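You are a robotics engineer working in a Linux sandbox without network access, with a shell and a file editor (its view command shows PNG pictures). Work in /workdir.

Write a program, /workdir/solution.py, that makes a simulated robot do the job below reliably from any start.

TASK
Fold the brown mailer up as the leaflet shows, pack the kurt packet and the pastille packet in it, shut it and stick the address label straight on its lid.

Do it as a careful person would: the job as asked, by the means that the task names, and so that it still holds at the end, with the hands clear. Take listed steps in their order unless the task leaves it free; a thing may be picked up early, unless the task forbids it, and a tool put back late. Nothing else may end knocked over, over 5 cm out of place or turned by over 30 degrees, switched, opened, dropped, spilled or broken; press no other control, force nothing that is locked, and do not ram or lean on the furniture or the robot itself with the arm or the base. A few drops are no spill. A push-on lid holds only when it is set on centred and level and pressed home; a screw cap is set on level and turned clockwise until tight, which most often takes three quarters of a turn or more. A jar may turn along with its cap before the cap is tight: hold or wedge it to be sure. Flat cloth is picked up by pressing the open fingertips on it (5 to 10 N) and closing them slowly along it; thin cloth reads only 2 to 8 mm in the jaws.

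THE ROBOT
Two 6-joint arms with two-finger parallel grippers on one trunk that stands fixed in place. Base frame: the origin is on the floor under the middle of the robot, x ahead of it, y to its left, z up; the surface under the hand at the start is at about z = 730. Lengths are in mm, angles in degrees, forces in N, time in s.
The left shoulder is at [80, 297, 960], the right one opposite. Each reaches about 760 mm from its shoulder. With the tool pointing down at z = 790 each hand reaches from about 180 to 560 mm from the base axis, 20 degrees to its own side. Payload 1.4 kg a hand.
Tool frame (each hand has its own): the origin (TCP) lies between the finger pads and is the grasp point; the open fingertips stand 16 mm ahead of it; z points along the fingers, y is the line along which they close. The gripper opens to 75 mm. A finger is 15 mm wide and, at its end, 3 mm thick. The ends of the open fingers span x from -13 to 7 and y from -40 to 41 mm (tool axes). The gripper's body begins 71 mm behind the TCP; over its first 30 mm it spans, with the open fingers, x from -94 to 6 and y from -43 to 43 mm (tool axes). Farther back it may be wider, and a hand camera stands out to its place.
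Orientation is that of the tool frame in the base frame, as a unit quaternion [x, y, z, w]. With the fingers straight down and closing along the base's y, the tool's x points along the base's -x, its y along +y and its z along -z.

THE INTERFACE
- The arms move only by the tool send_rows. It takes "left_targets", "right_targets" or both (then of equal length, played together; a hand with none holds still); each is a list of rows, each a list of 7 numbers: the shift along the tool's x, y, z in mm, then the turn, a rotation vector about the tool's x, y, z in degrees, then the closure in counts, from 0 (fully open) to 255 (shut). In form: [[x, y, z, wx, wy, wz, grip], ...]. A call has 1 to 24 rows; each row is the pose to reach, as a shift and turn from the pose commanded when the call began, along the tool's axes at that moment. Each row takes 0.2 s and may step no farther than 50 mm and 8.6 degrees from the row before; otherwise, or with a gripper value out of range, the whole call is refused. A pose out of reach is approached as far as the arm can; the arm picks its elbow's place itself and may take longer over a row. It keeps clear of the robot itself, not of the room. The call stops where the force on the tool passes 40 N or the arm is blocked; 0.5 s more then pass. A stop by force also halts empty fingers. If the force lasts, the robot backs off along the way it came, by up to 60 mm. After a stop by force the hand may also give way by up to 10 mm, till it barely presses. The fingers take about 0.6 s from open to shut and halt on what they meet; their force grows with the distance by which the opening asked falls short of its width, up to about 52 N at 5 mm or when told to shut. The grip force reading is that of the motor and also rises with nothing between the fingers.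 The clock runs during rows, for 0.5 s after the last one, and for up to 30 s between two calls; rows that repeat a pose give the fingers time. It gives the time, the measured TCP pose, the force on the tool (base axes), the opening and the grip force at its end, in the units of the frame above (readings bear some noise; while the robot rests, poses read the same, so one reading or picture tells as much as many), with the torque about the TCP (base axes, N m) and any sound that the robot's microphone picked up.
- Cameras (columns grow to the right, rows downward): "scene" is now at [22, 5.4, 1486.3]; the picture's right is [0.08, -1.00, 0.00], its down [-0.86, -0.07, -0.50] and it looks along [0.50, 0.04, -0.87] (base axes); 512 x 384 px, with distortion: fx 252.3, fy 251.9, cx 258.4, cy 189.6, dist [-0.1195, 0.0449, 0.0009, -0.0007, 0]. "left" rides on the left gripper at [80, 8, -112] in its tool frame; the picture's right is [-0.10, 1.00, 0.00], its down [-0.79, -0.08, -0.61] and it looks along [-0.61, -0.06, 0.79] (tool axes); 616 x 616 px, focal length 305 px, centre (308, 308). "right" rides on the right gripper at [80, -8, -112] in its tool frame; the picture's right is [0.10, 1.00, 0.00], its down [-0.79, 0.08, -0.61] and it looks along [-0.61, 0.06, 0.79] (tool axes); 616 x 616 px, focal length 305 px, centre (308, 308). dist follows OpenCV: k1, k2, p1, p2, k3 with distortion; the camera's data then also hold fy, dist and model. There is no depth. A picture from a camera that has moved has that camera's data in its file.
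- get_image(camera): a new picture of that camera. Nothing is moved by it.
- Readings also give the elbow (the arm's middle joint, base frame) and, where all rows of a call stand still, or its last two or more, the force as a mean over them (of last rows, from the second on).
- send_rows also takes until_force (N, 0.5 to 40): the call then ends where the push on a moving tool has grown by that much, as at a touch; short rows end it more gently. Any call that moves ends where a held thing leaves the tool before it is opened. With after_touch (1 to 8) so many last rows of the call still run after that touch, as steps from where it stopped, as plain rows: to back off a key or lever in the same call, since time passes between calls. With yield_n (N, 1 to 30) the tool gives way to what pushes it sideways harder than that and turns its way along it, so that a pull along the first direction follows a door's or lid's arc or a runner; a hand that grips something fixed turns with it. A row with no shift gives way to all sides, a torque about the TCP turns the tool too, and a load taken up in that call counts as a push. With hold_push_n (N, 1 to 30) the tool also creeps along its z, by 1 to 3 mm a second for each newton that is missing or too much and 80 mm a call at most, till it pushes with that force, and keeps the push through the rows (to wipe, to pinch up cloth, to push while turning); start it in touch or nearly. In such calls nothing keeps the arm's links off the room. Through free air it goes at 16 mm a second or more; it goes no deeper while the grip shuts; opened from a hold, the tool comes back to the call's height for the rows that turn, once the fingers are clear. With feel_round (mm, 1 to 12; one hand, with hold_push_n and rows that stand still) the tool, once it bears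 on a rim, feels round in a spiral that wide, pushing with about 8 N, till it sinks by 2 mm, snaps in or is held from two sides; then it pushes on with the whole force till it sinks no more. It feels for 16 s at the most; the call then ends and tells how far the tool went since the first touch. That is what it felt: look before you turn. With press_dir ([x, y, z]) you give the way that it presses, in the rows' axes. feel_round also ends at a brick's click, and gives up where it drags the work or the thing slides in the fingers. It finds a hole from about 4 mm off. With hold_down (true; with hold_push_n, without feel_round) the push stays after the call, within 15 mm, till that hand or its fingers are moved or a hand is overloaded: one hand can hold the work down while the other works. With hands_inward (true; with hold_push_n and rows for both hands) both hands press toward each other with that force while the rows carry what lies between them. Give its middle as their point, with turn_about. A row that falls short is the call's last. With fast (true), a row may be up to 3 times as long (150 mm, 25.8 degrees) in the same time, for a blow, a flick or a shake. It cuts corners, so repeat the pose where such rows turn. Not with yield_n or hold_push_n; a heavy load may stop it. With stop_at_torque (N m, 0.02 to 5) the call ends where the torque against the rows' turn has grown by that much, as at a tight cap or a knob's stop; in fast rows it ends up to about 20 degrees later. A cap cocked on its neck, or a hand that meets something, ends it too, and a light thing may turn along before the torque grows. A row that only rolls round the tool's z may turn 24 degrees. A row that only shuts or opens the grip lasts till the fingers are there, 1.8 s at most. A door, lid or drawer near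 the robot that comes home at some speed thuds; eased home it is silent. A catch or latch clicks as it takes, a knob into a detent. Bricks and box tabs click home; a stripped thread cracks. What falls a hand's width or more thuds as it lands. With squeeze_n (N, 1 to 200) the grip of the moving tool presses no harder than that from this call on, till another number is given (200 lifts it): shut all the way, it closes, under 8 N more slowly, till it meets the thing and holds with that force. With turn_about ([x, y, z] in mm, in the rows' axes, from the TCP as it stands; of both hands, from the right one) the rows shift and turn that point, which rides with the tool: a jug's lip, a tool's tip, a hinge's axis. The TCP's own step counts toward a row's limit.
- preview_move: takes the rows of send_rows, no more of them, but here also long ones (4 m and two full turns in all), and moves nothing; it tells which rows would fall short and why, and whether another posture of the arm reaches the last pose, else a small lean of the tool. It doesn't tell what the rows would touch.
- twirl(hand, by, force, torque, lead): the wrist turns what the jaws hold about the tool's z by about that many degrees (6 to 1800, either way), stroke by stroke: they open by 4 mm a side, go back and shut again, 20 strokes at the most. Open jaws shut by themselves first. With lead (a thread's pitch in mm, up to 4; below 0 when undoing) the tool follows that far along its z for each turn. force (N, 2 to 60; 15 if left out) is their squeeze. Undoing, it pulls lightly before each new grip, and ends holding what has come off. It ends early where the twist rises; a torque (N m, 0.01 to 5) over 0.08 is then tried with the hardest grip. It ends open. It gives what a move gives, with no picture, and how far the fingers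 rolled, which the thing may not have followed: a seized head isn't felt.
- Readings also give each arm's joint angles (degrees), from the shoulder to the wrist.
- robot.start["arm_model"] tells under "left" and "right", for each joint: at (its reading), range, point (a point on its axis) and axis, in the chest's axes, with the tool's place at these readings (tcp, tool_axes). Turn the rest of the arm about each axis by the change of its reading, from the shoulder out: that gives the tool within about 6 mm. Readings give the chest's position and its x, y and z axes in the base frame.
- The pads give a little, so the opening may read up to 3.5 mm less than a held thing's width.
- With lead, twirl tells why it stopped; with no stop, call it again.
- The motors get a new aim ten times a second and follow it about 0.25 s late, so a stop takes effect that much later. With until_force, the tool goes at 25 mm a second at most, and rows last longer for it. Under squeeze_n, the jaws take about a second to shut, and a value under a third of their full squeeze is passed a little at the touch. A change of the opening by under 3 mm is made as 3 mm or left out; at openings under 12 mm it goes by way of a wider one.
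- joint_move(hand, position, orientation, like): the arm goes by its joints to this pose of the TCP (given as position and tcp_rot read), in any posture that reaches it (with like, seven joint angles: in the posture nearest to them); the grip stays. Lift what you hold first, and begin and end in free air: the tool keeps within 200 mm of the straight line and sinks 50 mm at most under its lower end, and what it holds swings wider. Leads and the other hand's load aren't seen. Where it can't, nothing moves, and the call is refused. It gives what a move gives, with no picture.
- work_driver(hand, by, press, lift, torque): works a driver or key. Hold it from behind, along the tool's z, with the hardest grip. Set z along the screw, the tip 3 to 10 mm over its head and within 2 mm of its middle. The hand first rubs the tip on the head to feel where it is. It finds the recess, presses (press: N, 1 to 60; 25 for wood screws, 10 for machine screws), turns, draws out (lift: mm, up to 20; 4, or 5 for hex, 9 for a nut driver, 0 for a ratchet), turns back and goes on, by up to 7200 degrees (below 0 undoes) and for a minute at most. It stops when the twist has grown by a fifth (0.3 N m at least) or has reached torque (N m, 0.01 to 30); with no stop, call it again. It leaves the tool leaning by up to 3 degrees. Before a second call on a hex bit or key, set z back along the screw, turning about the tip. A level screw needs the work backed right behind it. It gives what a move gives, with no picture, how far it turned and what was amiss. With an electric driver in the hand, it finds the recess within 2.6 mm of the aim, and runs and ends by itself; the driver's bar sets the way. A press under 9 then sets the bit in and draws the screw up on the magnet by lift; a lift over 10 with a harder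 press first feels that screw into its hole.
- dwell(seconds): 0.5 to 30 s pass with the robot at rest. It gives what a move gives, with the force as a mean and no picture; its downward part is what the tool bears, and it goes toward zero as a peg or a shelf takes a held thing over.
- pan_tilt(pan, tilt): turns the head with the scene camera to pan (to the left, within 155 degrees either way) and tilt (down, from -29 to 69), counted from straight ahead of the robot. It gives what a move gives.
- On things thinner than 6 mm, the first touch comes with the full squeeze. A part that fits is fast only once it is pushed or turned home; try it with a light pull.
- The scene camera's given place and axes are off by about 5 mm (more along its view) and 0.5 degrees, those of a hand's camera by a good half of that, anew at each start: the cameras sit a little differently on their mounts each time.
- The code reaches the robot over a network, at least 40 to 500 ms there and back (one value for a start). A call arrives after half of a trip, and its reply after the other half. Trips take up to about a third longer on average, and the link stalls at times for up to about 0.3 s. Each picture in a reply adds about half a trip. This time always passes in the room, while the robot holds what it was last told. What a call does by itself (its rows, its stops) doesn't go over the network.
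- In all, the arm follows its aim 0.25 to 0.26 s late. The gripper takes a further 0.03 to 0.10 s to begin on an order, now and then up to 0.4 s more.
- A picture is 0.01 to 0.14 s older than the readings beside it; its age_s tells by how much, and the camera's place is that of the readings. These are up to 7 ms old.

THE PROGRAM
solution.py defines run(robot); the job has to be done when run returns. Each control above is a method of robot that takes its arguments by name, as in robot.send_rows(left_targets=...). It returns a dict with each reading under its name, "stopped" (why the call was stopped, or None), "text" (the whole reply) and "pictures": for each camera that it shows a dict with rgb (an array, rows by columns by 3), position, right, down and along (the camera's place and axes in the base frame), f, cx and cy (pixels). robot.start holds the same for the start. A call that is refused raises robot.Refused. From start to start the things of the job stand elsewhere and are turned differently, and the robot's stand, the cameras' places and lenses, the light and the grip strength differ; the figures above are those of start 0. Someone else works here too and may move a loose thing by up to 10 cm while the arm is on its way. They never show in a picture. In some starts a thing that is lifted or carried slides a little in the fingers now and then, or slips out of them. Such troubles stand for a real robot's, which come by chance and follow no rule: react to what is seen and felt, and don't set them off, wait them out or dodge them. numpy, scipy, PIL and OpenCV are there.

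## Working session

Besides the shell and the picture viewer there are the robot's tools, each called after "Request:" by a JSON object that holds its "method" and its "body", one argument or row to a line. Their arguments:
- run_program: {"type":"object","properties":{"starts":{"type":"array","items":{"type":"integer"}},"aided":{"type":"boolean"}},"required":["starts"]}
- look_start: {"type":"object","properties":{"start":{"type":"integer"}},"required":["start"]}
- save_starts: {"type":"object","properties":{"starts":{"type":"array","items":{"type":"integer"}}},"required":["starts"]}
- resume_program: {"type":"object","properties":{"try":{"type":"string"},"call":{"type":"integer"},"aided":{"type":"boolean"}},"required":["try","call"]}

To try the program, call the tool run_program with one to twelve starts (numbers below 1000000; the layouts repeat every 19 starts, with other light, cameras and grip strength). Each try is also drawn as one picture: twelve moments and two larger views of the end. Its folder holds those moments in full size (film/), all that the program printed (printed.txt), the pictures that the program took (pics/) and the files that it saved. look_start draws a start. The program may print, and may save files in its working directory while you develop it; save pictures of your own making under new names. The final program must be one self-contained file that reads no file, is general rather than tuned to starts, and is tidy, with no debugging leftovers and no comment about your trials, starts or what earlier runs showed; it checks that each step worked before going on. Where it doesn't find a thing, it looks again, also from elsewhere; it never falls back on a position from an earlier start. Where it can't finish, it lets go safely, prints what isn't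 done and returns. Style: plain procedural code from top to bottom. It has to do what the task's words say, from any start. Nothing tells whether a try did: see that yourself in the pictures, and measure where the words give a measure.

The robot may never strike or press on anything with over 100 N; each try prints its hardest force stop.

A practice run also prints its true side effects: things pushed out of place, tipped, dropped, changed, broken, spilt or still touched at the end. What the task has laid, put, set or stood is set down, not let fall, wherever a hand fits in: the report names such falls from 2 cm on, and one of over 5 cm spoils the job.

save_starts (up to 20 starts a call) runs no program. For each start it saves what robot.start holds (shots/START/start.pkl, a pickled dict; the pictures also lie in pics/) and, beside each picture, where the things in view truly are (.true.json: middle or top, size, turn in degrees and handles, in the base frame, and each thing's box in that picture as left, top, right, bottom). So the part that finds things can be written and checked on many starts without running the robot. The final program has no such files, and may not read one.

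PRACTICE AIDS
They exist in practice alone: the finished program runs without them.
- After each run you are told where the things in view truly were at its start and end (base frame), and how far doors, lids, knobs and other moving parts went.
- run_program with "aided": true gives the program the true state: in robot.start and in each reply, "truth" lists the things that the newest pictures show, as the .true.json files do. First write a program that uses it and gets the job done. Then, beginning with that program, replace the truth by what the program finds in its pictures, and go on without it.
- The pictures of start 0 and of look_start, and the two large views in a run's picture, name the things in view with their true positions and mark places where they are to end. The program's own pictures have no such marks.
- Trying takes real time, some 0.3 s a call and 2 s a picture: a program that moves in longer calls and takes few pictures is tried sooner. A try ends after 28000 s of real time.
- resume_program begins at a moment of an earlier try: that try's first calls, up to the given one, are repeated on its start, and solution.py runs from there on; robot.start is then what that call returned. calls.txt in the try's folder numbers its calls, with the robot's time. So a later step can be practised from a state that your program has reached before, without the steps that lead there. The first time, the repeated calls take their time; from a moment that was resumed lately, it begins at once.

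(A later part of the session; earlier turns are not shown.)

```bash
cd /workdir; cat src/f_drag.py src/dev.py; cat mk.sh lg.sh
```

```text
# ---------------------------------------------------------------- making room and bringing the blank into place

def look(spread, cameras=('scene', 'left', 'right')):
    """Brings the mailer's state up to date; spread tells what may have changed, and by how much."""
    views = [take_view(name) for name in cameras]
    S.box, doubt, share = fit_mailer(views, S.box, spread)
    seen(views, spread, doubt, share)
    return share


def slanted(out, outward, backward=15.0):
    """A tool that closes along the level direction out and leans that way, and toward the robot, as does its camera."""
    ahead = np.cross(out, UP) * np.sign(out[1])
    return turn(np.cross(UP, out) * outward) @ turn(np.cross(ahead, UP) * backward) @ tool(-UP, np.cross(UP, ahead))


def touching(p, R):
    """Where the middle of the shut fingertips is when their lowest corner rests at the height of p."""
    return p - UP * min(R[2] @ (x, y, 17) for x in (-9, 7) for y in (-3, 3)) + UP * (R[2] @ TIP)


def own_side(h):
    return vec(0, SIDE[h], 0)


def pressing_tool(h, p):
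    """A tool for pressing on p that leans to its own side, where it grips best, and as far back as the reach needs."""
    ahead = p[0] - shoulder(h)[0]
    return slanted(own_side(h), np.interp(SIDE[h] * p[1], (200, 330), (40, 20)), np.interp(ahead, (220, 330, 420, 540), (0, 15, 15, 35)))


def drag(tracks, load, over=TABLE + 110):
    """Presses shut fingertips on the first point of each track and draws what is under them along it."""
    fly({h: route(h, P[0] + 22 * UP, pressing_tool(h, P[0]), opening=0, over=over) for h, P in tracks.items()})
    ways = {}
    for h, P in tracks.items():
        first, last = pressing_tool(h, P[0]), pressing_tool(h, P[-1])
        ways[h] = pin(P[0], first, load)
        P = np.array([touching(p, pressing_tool(h, p)) for p in P])
        ways[h] += [way(p, pressing_tool(h, p), load * (0.4 * (p - before) / max(4, np.linalg.norm(p - before)) - UP), step=50, swing=9)
                    for before, p in zip(P, P[1:])]
        ways[h] += [way(P[-1], last, ways[h][-1].force, hold=1), way(P[-1], last, -load / 3 * UP), way(P[-1], last), way(P[-1] + 15 * UP, last), way(P[-1] + 95 * UP, last, step=45, hold=2)]
    move(ways)


def move(ways, **options):
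    if not go(ways, **options):
        raise Stopped('an arm met something')


def recover():
    """Takes both hands up into free air after a stop."""
    for _ in range(3):
        if go({h: way(stay(h).p + max(20, TABLE + 130 - stay(h).p[2]) * UP, stay(h).R, step=25) for h in SIDE}):
            break
    for h in list(S.unsure):
        anchor(h)


def eased(length, step):
    """Shares of a way, row by row, that begin and end gently."""
    n = max(2, int(np.ceil(length / step)) + 1)
    return np.interp(np.arange(n + 1), [0, 1, n - 1, n], [0, 0.5, n - 1.5, n - 1]) / (n - 1) if n > 2 else vec(0, 0.5, 1)


def outline(box, extra=()):
    """Points round the mailer in its own axes, with extra ones for the hands."""
    P = placed({**box, 'x': 0, 'y': 0, 'yaw': 0}, EDGE_PANEL[::5], EDGE_POINT[::5])[:, :2]
    return np.vstack([P, *extra])


def laid(P, places):
    """These points of the mailer in the room, for each place (x, y, yaw)."""
    x, y, yaw = np.moveaxis(np.asarray(places, float)[..., None], -2, 0)
    return np.stack([x + P[:, 0] * cos(yaw) - P[:, 1] * sin(yaw), y + P[:, 0] * sin(yaw) + P[:, 1] * cos(yaw)], -1)


def crowding(P, places):
    return (np.maximum(0, 25 - on_map(S.clear, laid(P, places)).min(-1)) / 5) ** 2


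def best_place(P, wish, slack):
    """The place nearest to the wish at which these points of the mailer are clear of the feeder and the leaflet."""
    places = np.array(np.meshgrid(*[np.linspace(-2.5, 2.5, n) * s + w for n, s, w in zip((11, 21, 5), slack, wish)])).reshape(3, -1).T
    places = places[places[:, 0] > S.front + 105]
    return places[(crowding(P, places) + (((places - wish) / (np.array(slack) + 1e-6)) ** 2).sum(1)).argmin()]


def best_path(P, start, goal, share=1.0):
    """Places from start to goal, turning either way and bowed out so that the mailer touches nothing."""
    t, middle, paths, costs = np.linspace(0, share, 25)[:, None], P.mean(0)[None], [], []
    a, b = laid(middle, start), laid(middle, goal)
    short = wrap(goal[2] - start[2])
    for swing in (short, short - 360 * np.sign(short)):
        yaw = start[2] + swing * t
        for bow in np.mgrid[-100:101:20, -100:101:20].reshape(2, -1).T:
            line = a + (b - a) * t + bow * np.sin(np.pi * t)
            path = np.hstack([line - laid(middle, np.hstack([0 * line, yaw]))[:, 0], yaw])
            paths.append(path)
            costs.append(crowding(P, path).max() + crowding(P, path).mean() + (bow ** 2).sum() / 3000 + abs(swing) / 15
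                         + (max(0, S.front + 80 - line[:, 0].min()) / 10) ** 2)
    return paths[np.argmin(costs)]


def best_stroke(path):
    """Tracks for two fingertips on the blank that take it as far along the path as the arms allow."""
    spots = np.array([(x, y) for x in range(-180, 181, 20) for y in range(-80, 261, 20)
                      if abs(x) < 50 or abs(y) < 30 or (abs(x) < 110 and abs(y) < 90)], float)
    for n in range(len(path), 2, -1):
        P = laid(spots, path[:n])
        length = np.linalg.norm(np.diff(P, axis=0), axis=2).sum(0)
        spare = {h: np.minimum.reduce([590 - r, r - 260, 2 * (P[..., 0] - max(S.front + 20, 250)), 0 * r + 4 * (190 - length)]).min(0)
                 for h in SIDE for r in [np.linalg.norm(P - shoulder(h)[:2], axis=2)]}
        apart = P[::3, :, None] - P[::3, None]
        span = np.linalg.norm(apart[0], axis=2)
        score = np.minimum.reduce([np.minimum(spare['left'][:, None], spare['right']) / 2, span - 200,
                                   np.minimum(apart[..., 1].min(0), P[-1, :, None, 1] - P[-1, :, 1]) - 130])
        for k in np.argsort(-score, axis=None)[:12]:
            if score.flat[k] < 0:
                break
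            tracks = {h: np.insert(P[:, i], 2, TABLE + CARD, axis=1) for h, i in zip(SIDE, np.unravel_index(k, score.shape))}
            if all(room_for_both({h: (T[i], pressing_tool(h, T[i])) for h, T in tracks.items()}) > 0 for i in (0, n // 2, n - 1)):
                t = eased(max(np.linalg.norm(np.diff(T, axis=0), axis=1).sum() for T in tracks.values()), 22) * (n - 1)
                return {h: np.column_stack([np.interp(t, np.arange(n), c) for c in T.T]) for h, T in tracks.items()}, path[round(0.87 * (n - 1))]
    raise GiveUp('the mailer lies out of reach')


def room_for_both(poses):
    bodies = {h: balls(h, joints_for(h, p, R), 0) for h, (p, R) in poses.items()}
    return min(room(h, p, R, others=bodies[OTHER[h]]) for h, (p, R) in poses.items())


def place_of(box):
    return vec(*(box[n] for n in PLACE))


def is_at(goal):
    miss = place_of(S.box) - goal
    return np.hypot(*miss[:2]) < 20 and abs(wrap(miss[2])) < 7


def drag_blank(goal):
    for _ in range(12):
        if is_at(goal):
            return
        tracks, reached = best_stroke(best_path(outline(S.box), place_of(S.box), goal, 1.12))
        try:
            drag(tracks, 6)
        except Stopped:
            recover()
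        S.box.update(zip(PLACE, reached));say('stroke to', reached)
        if look({'x': 20, 'y': 20, 'yaw': 10}) < 0.6:
            fly({h: rest(h) for h in SIDE})
            S.box = find_blank(take_view('scene')) or S.box;say('found anew',place_of(S.box))
    raise GiveUp('the blank would not slide into place')


def plan_places():
    """Where the mailer is to lie for its front and back, and for the rest; and the points that it sweeps on its way."""
    flat = outline(S.box)
    walled = outline({**S.box, 'front': 75, 'back': 75})
    S.first_place = best_place(outline(S.box, [(x, -215) for x in (-10, 50, 110)]), (410, -15, -4), (20, 50, 6))
    S.second_place = best_place(np.vstack([walled, [(x, y) for x in (-310, 310) for y in (-90, -20, 30)]]), (430, 0, -90), (12, 70, 0))
    paths = [(flat, best_path(flat, place_of(S.box), S.first_place)), (walled, best_path(walled, S.first_place, S.second_place))]
    hands = [laid(np.array([(-30, 350), (30, 350)]), S.first_place), laid(np.array([(-275, -30), (-275, 30)]), S.second_place)]
    return np.vstack([laid(P, path).reshape(-1, 2) for P, path in paths] + hands)


def parking_spot(name, swept):
    """The nearest free spot to the left to which the packet can be slid in a straight line."""
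    start, other = S.things[name].top[:2], S.things[PACKETS[1 - PACKETS.index(name)]].top[:2]
    spots = np.vstack([start, np.mgrid[220:560:10, 200:560:10].reshape(2, -1).T])
    lines = start + np.linspace(0.15, 1, 12)[:, None, None] * (spots - start)
    blank = laid(outline(S.box), place_of(S.box))
    reach = np.linalg.norm(spots - shoulder('left')[:2], axis=1)
    lacks = [80 - cKDTree(swept).query(spots)[0], 65 - on_map(S.bare, spots), 125 - np.linalg.norm(spots - other, axis=1),
             reach - 490, 230 - reach, (95 - np.linalg.norm(lines - other, axis=2).min(0)) / 2,
             (55 - cKDTree(blank).query(lines)[0].min(0)) / 2, 50 - on_map(S.clear, lines).min(0)]
    cost = np.sum(np.maximum(0, lacks) ** 2, 0) / 10 + np.linalg.norm(spots - start, axis=1) / 10
    cost[0] -= 10
    return spots[cost.argmin()], cost.min()


def seek(name, h, floor=TABLE):
    """Looks for a thing with a hand's camera where it was last seen, then with the head, then from elsewhere."""
    for attempt in range(4):
        last = S.things.get(name)
        if attempt % 2 and floor == TABLE:
            fly({h: rest(h)})
            S.things[name] = find_thing(take_view('scene'), name) or last
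            continue
        aim = vec(430, 330 * SIDE[h], TABLE) if last is None else last.top
        hover(h, aim + (attempt * 20, -attempt * 15 * SIDE[h], 0), 130 + 40 * attempt)
        found = find_thing(take_view(h), name, floor, near=None if last is None else last.top)
        if found:
            S.things[name] = found
            return found
    raise GiveUp('the %s was not found' % name)


def hover(h, p, height):
    """Brings a hand's camera to look down on p."""
    away = (p - shoulder(h))[:2]
    heading, reach = np.degrees(np.arctan2(away[1], away[0])), np.linalg.norm(away)
    tip = shoulder(h) + np.clip(reach + 35, 290, 450) * vec(cos(heading), sin(heading), 0)
    R = lean(heading + 180, np.interp(reach, (300, 430, 650), (-5, 2, 18)))
    tip[2] = p[2] + height - 40
    fly({h: route(h, tip, R, opening=75, over=TABLE + 110) + [way(tip, R, hold=1)]})


def park_packets(swept):
    """Slides the packets out of the mailer's way and into good reach."""
    for _ in range(6):
        spots = {name: parking_spot(name, swept) for name in PACKETS}
        moves = [name for name in PACKETS if np.linalg.norm(spots[name][0] - S.things[name].top[:2]) > 12]
        if not moves:
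            return
        name = min(moves, key=lambda name: spots[name][1])
        start = seek(name, 'left').top
        goal = np.r_[parking_spot(name, swept)[0], start[2]];say('park', name, start, goal)
        drag({'left': start + eased(np.linalg.norm(goal - start), 25)[:, None] * (goal - start)}, 5)
        S.things[name].top = goal
        seek(name, 'left')


def get_ready():
    view = find_and_calibrate()
    S.things = {name: find_thing(view, name) for name in LOOKS}
    for name in LOOKS:
        if S.things[name] is None:
            seek(name, 'left' if name in PACKETS else 'right')
    survey(view)
    swept = plan_places();say('places', S.first_place, S.second_place)
    fly({'right': route('right', (330, -260, 930), DOWN)})
    park_packets(swept)
    drag_blank(S.first_place)

# ---- development helpers
import os,re,pickle,time
np.set_printoptions(precision=1,suppress=True,linewidth=220)
def say(*a):
    open('log.txt','a').write(' '.join(str(x) for x in a)+'\n')
def note(r):
    extra=[l for l in r['text'].split('\n') if l.strip() and not l.startswith(('time_s','left_','right_','chest','head','stops so','left joints allow','right joints allow'))]
    if extra: say('  TEXT',r['time_s'],[e[:230] for e in extra])
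    if 'truth' in r: S.truth=r['truth']
def start_no():
    m=re.search(r'start(\d+)',os.getcwd());return int(m.group(1)) if m else None
def truth(): return {t['name'].replace('brown mailer ',''):t for t in getattr(S,'truth',None) or S.robot.start.get('truth',[])}
def snap(c):
    r=S.robot.get_image(camera=c)
    if 'truth' in r: S.truth=r['truth']
    return r['pictures'][c]
def M(*p): return apply(S.M,p)
def Md(*d): return S.M[:3,:3]@np.array(d,float)
def true_frame():
    m=truth()['brown mailer'];S.M=pose([m['centre'][0],m['centre'][1],730],rz(m['yaw']))
SHORT={'front wall':'F','back wall':'B','lid':'lid','tuck flap':'tuck'}
for _s in('left','right'):
    for _a,_b in(('front ear','fe'),('back ear','be'),('outer wall','o'),('wall top','t'),('inner wall','i'),('lid wing','w')): SHORT[_s+' '+_a]=_b+_s[0].upper()
def angles(): return {SHORT.get(k,k):round(v['now']) for k,v in truth().items() if abs(v.get('now',0))>1}
def rep(h,tag=''):
    m=truth().get('brown mailer',{})
    say(tag,h[0],'t',S.last['time_s'],'at',apply(inverse(S.M),where(h)),'dq',true_joints(h)-S.arm[h].aim,'F',S.M[:3,:3].T@S.last[h+'_ft_force'],'w',width(h),m.get('centre'),m.get('yaw'),m.get('tilt'),str(angles()).replace("'",''))
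def checkpoint(name):
    d={k:v for k,v in vars(S).items() if k not in('robot','views')}
    pickle.dump(d,open(f'/workdir/ck/{start_no()}_{S.last["time_s"]:.1f}.pkl','wb'));say('CHECKPOINT',name,S.last['time_s'])
def restore(robot):
    import glob
    t=robot.start['time_s']
    if t<0.5: return False
    fs=glob.glob(f'/workdir/ck/{start_no()}_*.pkl');f=min(fs,key=lambda f:(round(abs(float(f.rsplit('_',1)[1][:-4])-t),1),-os.path.getmtime(f)))
    vars(S).update(pickle.load(open(f,'rb')));S.robot=robot;say('RESTORED',f,t);return True
LONG={'front wall':'front','back wall':'back','lid':'lid','tuck flap':'tuck'}
for _s in('left','right'):
    for _a,_b in(('front ear','front ear'),('back ear','back ear'),('outer wall','outer'),('wall top','top'),('inner wall','inner'),('lid wing','wing')): LONG[_s+' '+_a]=_s+' '+_b
def true_box():
    t=truth();b=dict(getattr(S,'box',None) or flat_blank(0,0,0));m=t.get('brown mailer')
    if m: b.update(x=m['centre'][0],y=m['centre'][1],yaw=m['yaw'])
    b.update({LONG[k]:v['now'] for k,v in t.items() if k in LONG});return b
def draw_fit(view,box,camera=None,size=400):
    camera=camera_pose(view) if camera is None else camera;im=view.rgb.copy();k=3 if view.name=='scene' else 1
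    if hasattr(view,'kind'): im[view.kind==0]=im[view.kind==0]//2+[0,0,70]
    e=find_edges(view,camera,box,3) if hasattr(view,'kind') else None
    im=cv2.resize(im,None,fx=k,fy=k,interpolation=cv2.INTER_CUBIC)
    for T,slab in zip(frames(box).values(),SLABS): cv2.polylines(im,[np.rint(((pixels(view,camera,apply(T,slab.mean(0)))+.5)*k-.5).clip(-4000,4000)).astype(np.int32)],True,(255,255,0),1)
    if e:
        for p in e.uv: cv2.circle(im,tuple(np.rint((p+.5)*k-.5).astype(int).tolist()),2,(0,255,0),-1)
    if k==3:
        u,v=((pixels(view,camera,vec(box['x']+30,box['y'],760)))*3).astype(int);u=np.clip(u,308,1228);v=np.clip(v,308,844);im=im[v-308:v+308,u-308:u+308]
    else: im=im[::-1,::-1]
    return cv2.resize(im,(size,size),interpolation=cv2.INTER_AREA)
def sheet(ims,path,cols=4):
    ims=list(ims)+[ims[0]*0]*(-len(ims)%cols);cv2.imwrite(path,np.vstack([np.hstack(ims[i:i+cols]) for i in range(0,len(ims),cols)])[...,::-1])
def seen(views,spread,doubt,share):
    t=true_box();S.nlook=getattr(S,'nlook',0)+1
    say('  LOOK',S.nlook,'t%.0f'%S.last['time_s'],'share %.2f'%share,' '.join('%s %.0f±%.1f(%.0f)'%(n,S.box[n],doubt[n],t[n]) for n in spread))
    sheet([draw_fit(v,S.box) for v in views],'look%02d.jpg'%S.nlook,len(views))
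    pickle.dump(([SimpleNamespace(**{k:x for k,x in vars(v).items() if k not in('red','light','kind')}) for v in views],S.err,S.mount,S.box,t,spread),open('look%02d.pkl'%S.nlook,'wb'))
_move=move
def rel(h): return apply(inverse(frames(S.box)['base']),where(h))
def brief(tag=''):
    m=truth().get('brown mailer',{});B=inverse(frames(S.box)['base'])
    if getattr(S,'slip',0) and m:
        TB=inverse(frames(true_box())['base']);say('    ',tag,*['%s on%s off%s F%s'%(h[0],apply(TB,where(h)).round().astype(int),(where(h)-stay(h).p).round().astype(int),np.round(S.last[h+'_ft_force']).astype(int)) for h in S.moved],m['centre'],m['yaw']);return
    say('   ',tag,'t%.1f'%S.last['time_s'],*['%s aim%s off%s w%.0f'%(h[0],apply(B,stay(h).p).round().astype(int),(B[:3,:3]@(where(h)-stay(h).p)).round().astype(int),width(h)) for h in S.moved],'box',[round(v) for v in m.get('centre',[0,0,0])],m.get('yaw'),str(angles()).replace("'",'').replace(': ',''))
def move(ways,**o):
    k=getattr(S,'trace',0);S.moved=list(ways)
    if not k or o.get('until_force'): return _move(ways,**o)
    ways={h:[SimpleNamespace(**{**vars(w),'hold':0}) for w in(W if isinstance(W,list) else[W]) for _ in range(w.hold+1)] for h,W in ways.items()}
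    for i in range(0,max(map(len,ways.values())),k):
        try: _move({h:W[i:i+k] for h,W in ways.items() if W[i:i+k]},**o)
        finally: brief('row%d'%(i+k))
def get_picture(name): return snap(name)
cd /workdir; cat src/[a-y]_*.py src/dev.py ${1:-exp.py} > solution.py; python3 -m py_compile solution.py
cut -c1-${2:-190} $(ls -d runs/*start$1 | tail -1)/log.txt | sed 's/  */ /g; s/\[ /[/g'
```

```bash
cd /workdir; sh lg.sh 41 | head -50
```

```text
RESTORED /workdir/ck/41_116.4.pkl 116.4
 row4 t121.1 l aim[0 271 56] off[-3 -4 4] w0 r aim[0 -18 5] off[-3 0 2] w0 box [426, -20, 731] 0.0 {tuck1, F67, lid8, B15, feR-1, feL-1}
 row8 t123.1 l aim[0 152 196] off[1 -3 2] w0 r aim[0 -18 5] off[-2 -1 3] w0 box [426, -20, 731] 0.0 {tuck2, F67, B53, lid20, feR-1, feL-1}
 row12 t124.7 l aim[0 3 213] off[-4 -3 -2] w0 r aim[0 -18 5] off[-3 0 3] w0 box [426, -20, 731] 0.0 {tuck1, F67, B94, lid20, feR-1, feL-1}
 row16 t126.8 l aim[0 158 163] off[-1 -1 -2] w0 r aim[0 -18 5] off[-2 0 3] w0 box [426, -20, 731] 0.0 {tuck1, F67, lid10, B54, feR-1, feL-1}
 row20 t128.2 l aim[0 106 34] off[-6 0 -2] w0 r aim[0 -18 5] off[-3 0 2] w0 box [426, -20, 731] 0.0 {B49, F67, lid9, feR-1, feL-1}
 row24 t129.6 l aim[0 71 53] off[0 -1 -2] w0 r aim[0 -18 5] off[-3 0 2] w0 box [426, -20, 731] 0.0 {B86, F67, lid8, feR-1, feL-1}
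 row28 t131.0 l aim[0 38 47] off[2 6 -4] w0 r aim[0 -18 5] off[-4 1 2] w0 box [426, -20, 731] 0.0 {B119, F67, lid-14, feR-1, feL-1}
 row32 t132.4 l aim[0 70 53] off[3 4 -3] w0 r aim[0 -18 5] off[-3 0 2] w0 box [426, -20, 731] 0.0 {B82, F67, feR-1, feL-1}
 row36 t134.7 l aim[0 230 130] off[11 0 4] w0 r aim[0 -18 5] off[-2 0 2] w0 box [426, -20, 731] 0.0 {F67, tuck-1, B53, feR-1, feL-1}
 row4 t136.3 r aim[0 -18 95] off[10 6 10] w0 box [426, -20, 731] 0.0 {tuck-1, F67, B53, feR-1, feL-1}
 row4 t137.3 l aim[0 230 130] off[3 -1 2] w0 r aim[0 -18 95] off[3 2 9] w0 box [426, -20, 731] 0.0 {tuck-1, F67, B53, feR-1, feL-1}
 LOOK 6 t137 share 0.78 x 420±0.3(426) y -14±0.1(-20) yaw 0±0.1(0) back 56±0.6(53) lid -1±0.9(-0) tuck -12±0.6(-1)
CHECKPOINT back 137.3
 TEXT 140.3 ['left hand out of reach, approached as far as the arm can: row 5 (row 5: the arm would meet the other arm; short by 23.0 mm and 4.0 degrees)']
GAVE UP short
```

View /workdir/runs/036_start41/film.png

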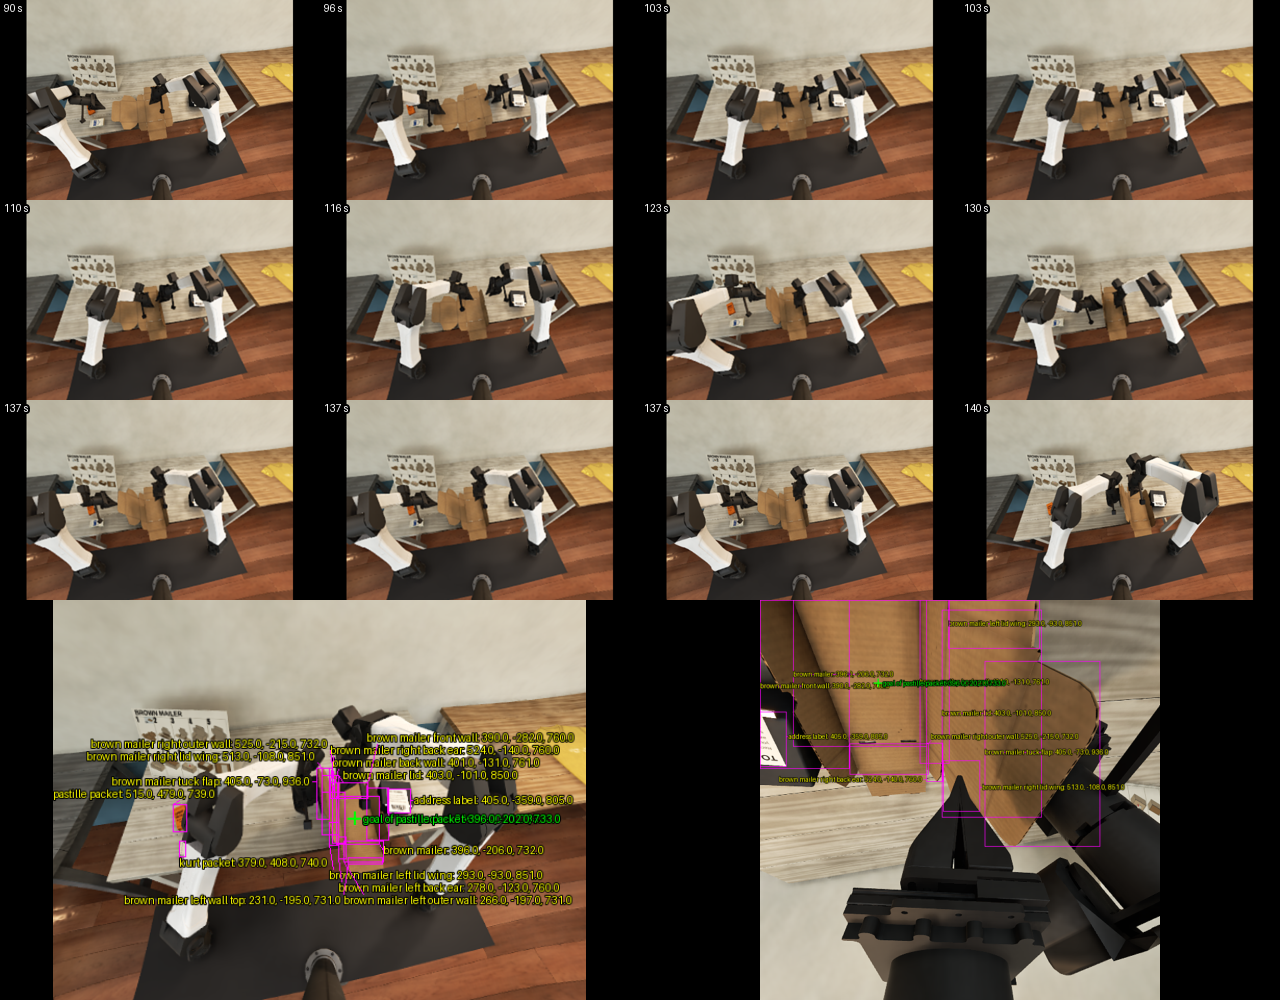

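```bash
cd /workdir; tail -12 runs/036_start41/calls.txt | cut -c1-120; cat v/mock.py v/load.py; cat src/c_see.py; grep -n "def rest" -A8 src/d_calib.py
```

```text
75 126.8 s send_rows
76 128.2 s send_rows
77 129.6 s send_rows
78 131.0 s send_rows
79 132.4 s send_rows
80 134.7 s send_rows
81 136.3 s send_rows
82 137.3 s send_rows
83 137.4 s get_image
84 137.6 s get_image
85 137.8 s get_image
86 140.3 s send_rows
# smoke test: runs solution.py against an ideal robot that shows stale pictures; catches crashes only
import sys,pickle,numpy as np,os,copy
start=sys.argv[1];t0=float(sys.argv[2]) if len(sys.argv)>2 else 0
os.makedirs(f'/tmp/mock_start{start}',exist_ok=True);os.chdir(f'/tmp/mock_start{start}');os.system('rm -f log.txt')
G={};exec(compile(open('/workdir/solution.py').read(),'solution.py','exec'),G);S=G['S']
class R:
    class Refused(Exception): pass
    def __init__(s):
        s.start=pickle.load(open(f'/workdir/shots/{int(start)%19}/start.pkl','rb'));s.start['time_s']=t0;s.start.setdefault('truth',[]);s.t=t0;s.n=0;s.pics=0;s.T=None
    def reply(s):
        r=dict(s.start);r.update(text='',stopped=None,time_s=round(s.t,1));s.n+=1
        for h,T in s.T.items():
            r[h+'_joint angles']=np.insert(G['plain_joints'](h,T),2,0).tolist();r[h+'_gripper_width']=s.w[h]
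        return r
    def init(s):
        if s.T is None: s.T={h:S.arm[h].sent for h in G['SIDE']};s.w={h:S.arm[h].opening for h in G['SIDE']}
    def send_rows(s,left_targets=None,right_targets=None,**o):
        s.init()
        for h,rows in(('left',left_targets),('right',right_targets)):
            if rows:
                assert len(rows)<=24;r=np.array(rows[-1],float);s.T[h]=s.T[h]@G['pose'](r[:3],G['turn'](r[3:6]));s.w[h]=max(3,75*(1-r[6]/255));n=len(rows)
        s.t+=.2*n+.7;return s.reply()
    def get_image(s,camera):
        s.init();s.t+=.15;s.pics+=1;p=dict(s.start['pictures'][camera])
        if camera!='scene':
            C=s.T[camera]@S.mount[camera];p.update(position=C[:3,3],right=C[:3,0],down=C[:3,1],along=C[:3,2])
        return {'pictures':{camera:p}}
    def joint_move(s,**k): s.t+=1.2;return s.reply()
    def dwell(s,seconds): s.init();s.t+=seconds;return s.reply()
    def pan_tilt(s,**k): s.t+=1;return s.reply()
def fit(views,box,spread): return dict(box),{n:0.5 for n in spread},1.0
G['fit_mailer_real']=G['fit_mailer']
_fb=G['find_blank']
def fb(v):
    b=_fb(v);G['fit_mailer']=fit;return b
G['find_blank']=fb
if t0: G['fit_mailer']=fit
G['true_box']=lambda:dict(S.box)
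_ft=G['find_thing']
def ft(view,name,floor=730,near=None):
    if name in getattr(S,'things',{}) and S.things[name]: return S.things[name]
    t=pickle.load(open('/workdir/v/layouts.pkl','rb'))[int(start)%19][name.replace('label','address label')]
    return G['SimpleNamespace'](top=np.r_[t['centre'][:2],730+G['LOOKS'][name].height],yaw=t['yaw'])
G['find_thing']=ft
G['calibrate']=lambda views,box:(box,[1])
G['checkpoint']=lambda name:None
r=R();G['run'](r);print('mock ok: %.0f s, %d calls, %d pictures'%(r.t-t0,r.n,r.pics));os.system('grep -aE "beyond|GAVE" log.txt | head -%s'%os.environ.get('N',8))
import os,glob,sys;os.chdir('/workdir')
for _f in sorted(glob.glob('src/[a-y]_*.py'))+['src/dev.py']: exec(compile(open(_f).read(),_f,'exec'))
say=print

# ---------------------------------------------------------------- pictures

def given_pose(picture):
    U, _, V = np.linalg.svd(np.column_stack([picture[k] for k in ('right', 'down', 'along')]))
    return pose(picture['position'], U @ V)


def camera_pose(view, err=None):
    err = S.err[view.name] if err is None else err
    if view.name == 'scene':
        return view.given @ nudge(err)
    return tool_pose(view.name, view.q[view.name], err) @ S.mount[view.name] @ nudge(err[12:])


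def pixels(view, camera, P):
    """Where points of the room show in the picture."""
    D = (P - camera[:3, 3]) @ camera[:3, :3]
    depth = np.maximum(D[..., 2], 5)
    x, y = D[..., 0] / depth, D[..., 1] / depth
    if view.dist is not None:
        k1, k2, p1, p2, _ = view.dist
        r2 = np.minimum(x * x + y * y, 2)
        grow = 1 + k1 * r2 + k2 * r2 * r2
        x, y = x * grow + 2 * p1 * x * y + p2 * (r2 + 2 * x * x), y * grow + p1 * (r2 + 2 * y * y) + 2 * p2 * x * y
    return np.stack([x, y], -1) * view.focal + view.centre


def sample(image, uv):
    return map_coordinates(image, [uv[..., 1], uv[..., 0]], order=1, mode='constant', cval=np.nan)


def make_view(name, picture, q, openings):
    rgb = picture['rgb']
    soft = cv2.GaussianBlur(rgb.astype(np.float32), (0, 0), 0.5 if name == 'scene' else 0.8) + 4
    view = SimpleNamespace(name=name, rgb=rgb, q=q, given=given_pose(picture), dist=picture.get('dist'),
                           focal=vec(picture['f'], picture.get('fy', picture['f'])),
                           centre=vec(picture['cx'], picture['cy']) - 0.5,
                           red=np.log(soft[..., 0] / soft[..., 2]), light=np.log(soft.mean(2)))
    hidden, camera = np.zeros(rgb.shape[:2], np.uint8), camera_pose(view)
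    for h in SIDE:
        B = balls(h, q[h], openings[h])[:10 if h == name else None]
        if name == 'scene':
            B = np.vstack([B, np.linspace(B[-4], B[-5], 9), np.linspace(B[-4], np.r_[shoulder(h), 50], 9)])
        depth = (B[:, :3] - camera[:3, 3]) @ camera[:3, 2]
        for uv, r, d in zip(pixels(view, camera, B[:, :3]), B[:, 3], depth):
            if d > r:
                cv2.circle(hidden, tuple(np.rint(uv).astype(int).tolist()), int(view.focal[0] * r / d) + 1, 1, -1)
    view.hidden = hidden > 0
    return view


def take_view(name):
    picture, q = get_picture(name), {h: true_joints(h) for h in SIDE}
    if name in SIDE:
        q[name] += plain_joints(name, given_pose(picture) @ inverse(S.mount[name])) - joints(name)
    return make_view(name, picture, q, {h: width(h) for h in SIDE})


def silhouette(view, camera, box, shrink=1):
    mask = np.zeros([n // shrink for n in view.red.shape], np.uint8)
    for T, slab in zip(frames(box).values(), SLABS):
        uv = (pixels(view, camera, apply(T, slab)) + 0.5) / shrink - 0.5
        for face in np.rint(uv.clip(-4000, 4000) * 16).astype(np.int32):
            cv2.fillPoly(mask, [face], 1, shift=4)
    return mask


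def sort_pixels(view, camera, box):
    """Marks each pixel as card (1), not card (-1) or unknown (0), by the colours round the mailer's likely place."""
    grow = 25 if view.name == 'scene' else 91
    inside = silhouette(view, camera, box)
    near = cv2.dilate(inside, np.ones((grow, grow), np.uint8)).astype(bool) & ~view.hidden
    view.kind = np.zeros(view.red.shape, np.float32)
    if near.any():
        near &= view.light > np.percentile(view.light[near], 90) - 1.8
    if min((near & (inside == k)).sum() for k in (0, 1)) < 200:
        return
    low, high = np.percentile(view.red[near & (inside == 0)], 20), np.percentile(view.red[near & (inside == 1)], 65)
    for _ in range(4):
        card = view.red > (low + high) / 2
        low, high = (np.median(np.r_[view.red[near & part], low]) for part in (~card, card))
    if high - low > 0.2:
        dark = view.light < np.median(view.light[near & card]) - np.where(card, 1.6, 0.4)
        view.kind[:] = np.where(card, 1, -1) * ~(view.hidden | dark | (view.red > high + 0.55))


def find_edges(view, camera, box, reach):
    """Pairs points of the mailer's outline with edges between card and not card, within reach pixels."""
    panel, P = np.tile(EDGE_PANEL, 2), np.vstack([EDGE_POINT, EDGE_POINT + CARD * UP])
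    world = placed(box, panel, P)
    uv = pixels(view, camera, world)
    tangent = pixels(view, camera, placed(box, panel, P + np.tile(EDGE_WAY, (2, 1)))) - uv
    normal = tangent[:, ::-1] * [1, -1] / (np.linalg.norm(tangent, axis=1)[:, None] + 1e-9)
    mask = silhouette(view, camera, box).astype(np.float32)
    inside = np.nan_to_num(sample(mask, uv - 2.5 * normal) - sample(mask, uv + 2.5 * normal))
    normal *= np.sign(inside)[:, None]
    outermost = ((uv - np.roll(uv, len(EDGE_PANEL), 0)) * normal).sum(1) >= 0
    keep = (abs(inside) > 0.9) & outermost & (sample(mask, uv + 5 * normal) < 0.1) & ((world - camera[:3, 3]) @ camera[:3, 2] > 30)
    panel, P, uv, normal = panel[keep], P[keep], uv[keep], normal[keep]
    steps = np.arange(-reach - 3, reach + 3.1, 0.5)
    line = uv[:, None] + steps[None, :, None] * normal[:, None]
    red, kind = sample(view.red, line), np.nan_to_num(sample(view.kind, line))
    fall = np.nan_to_num(red[:, 4:-8] - red[:, 8:-4])
    usable = (kind[:, :-12] > 0.5) & (kind[:, 12:] < -0.5)
    best, i = (fall * usable * (1 - 0.3 * abs(steps[6:-6]) / reach)).argmax(1), np.arange(len(uv))
    found = usable[i, best] & (fall[i, best] > 0.1) & (best > 0) & (best < fall.shape[1] - 1)
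    best = best.clip(1, fall.shape[1] - 2)
    a, b, c = (fall[i, best + k] for k in (-1, 0, 1))
    offset = steps[best + 6] + (0.25 * (a - c) / np.minimum(a - 2 * b + c, -1e-6)).clip(-0.5, 0.5)
    return SimpleNamespace(view=view, panel=panel[found], P=P[found], normal=normal[found],
                           uv=(uv + normal * offset[:, None])[found], expected=panel[(kind != 0).all(1) | found])


def misses(edges, camera, box):
    return ((pixels(edges.view, camera, placed(box, edges.panel, edges.P)) - edges.uv) * edges.normal).sum(1)


def fit_mailer(views, box, spread):
    """The mailer's state that suits the pictures best; spread tells how far each free value may be off."""
    cameras, names, start = [camera_pose(v) for v in views], list(spread), dict(box)
    for view, camera in zip(views, cameras):
        sort_pixels(view, camera, box)
    shrinks = [1 if v.name == 'scene' else 3 for v in views]
    kinds = [cv2.resize(v.kind[:v.kind.shape[0] // k * k, :v.kind.shape[1] // k * k], None, fx=1 / k, fy=1 / k,
                        interpolation=cv2.INTER_AREA) for v, k in zip(views, shrinks)]

    def overlap(trial):
        cover = sum(kind[silhouette(v, c, trial, k) > 0].sum() for v, c, k, kind in zip(views, cameras, shrinks, kinds))
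        return cover - 6 * sum(((trial[n] - start[n]) / spread[n]) ** 2 for n in names)

    for scale in (2.0, 1.0, 0.4):
        for n in names:
            if spread[n] * scale > 1.5:
                box = max(({**box, n: box[n] + d} for d in np.linspace(-1, 1, 9) * spread[n] * scale), key=overlap)
    for reach in (7, 4, 3):
        found = [find_edges(v, c, box, reach) for v, c in zip(views, cameras)]

        def residuals(x):
            trial = {**box, **dict(zip(names, x))}
            return np.concatenate([misses(e, c, trial) for e, c in zip(found, cameras)]
                                  + [[0.5 * (trial[n] - start[n]) / spread[n] for n in names]])

        fit = least_squares(residuals, [box[n] for n in names], loss='cauchy', f_scale=reach / 3, max_nfev=15)
        box = {**box, **dict(zip(names, fit.x))}
    doubt = np.sqrt(np.diag(np.linalg.inv(fit.jac.T @ fit.jac + 1e-9 * np.eye(len(names)))))
    share = sum(len(e.panel) for e in found) / max(30, sum(len(e.expected) for e in found))
    return box, dict(zip(names, doubt)), share

105:def rest(h):
106-    """The route to a place at the side from which the arm hides nothing of the table."""
107-    return route(h, (170, 510 * SIDE[h], 985), rz(25 * SIDE[h]) @ DOWN, over=TABLE + 190)
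108-
109-
110-def calibration_poses(h):
111-    s = SIDE[h]
112-    x, y = np.clip(at(0, 40, 0)[:2], (380, -110), (450, 110))
113-    return [(vec(x + dx, y + s * dy, z), lean(s * heading, angle, s * roll)) for dx, dy, z, heading, angle, roll in (
```

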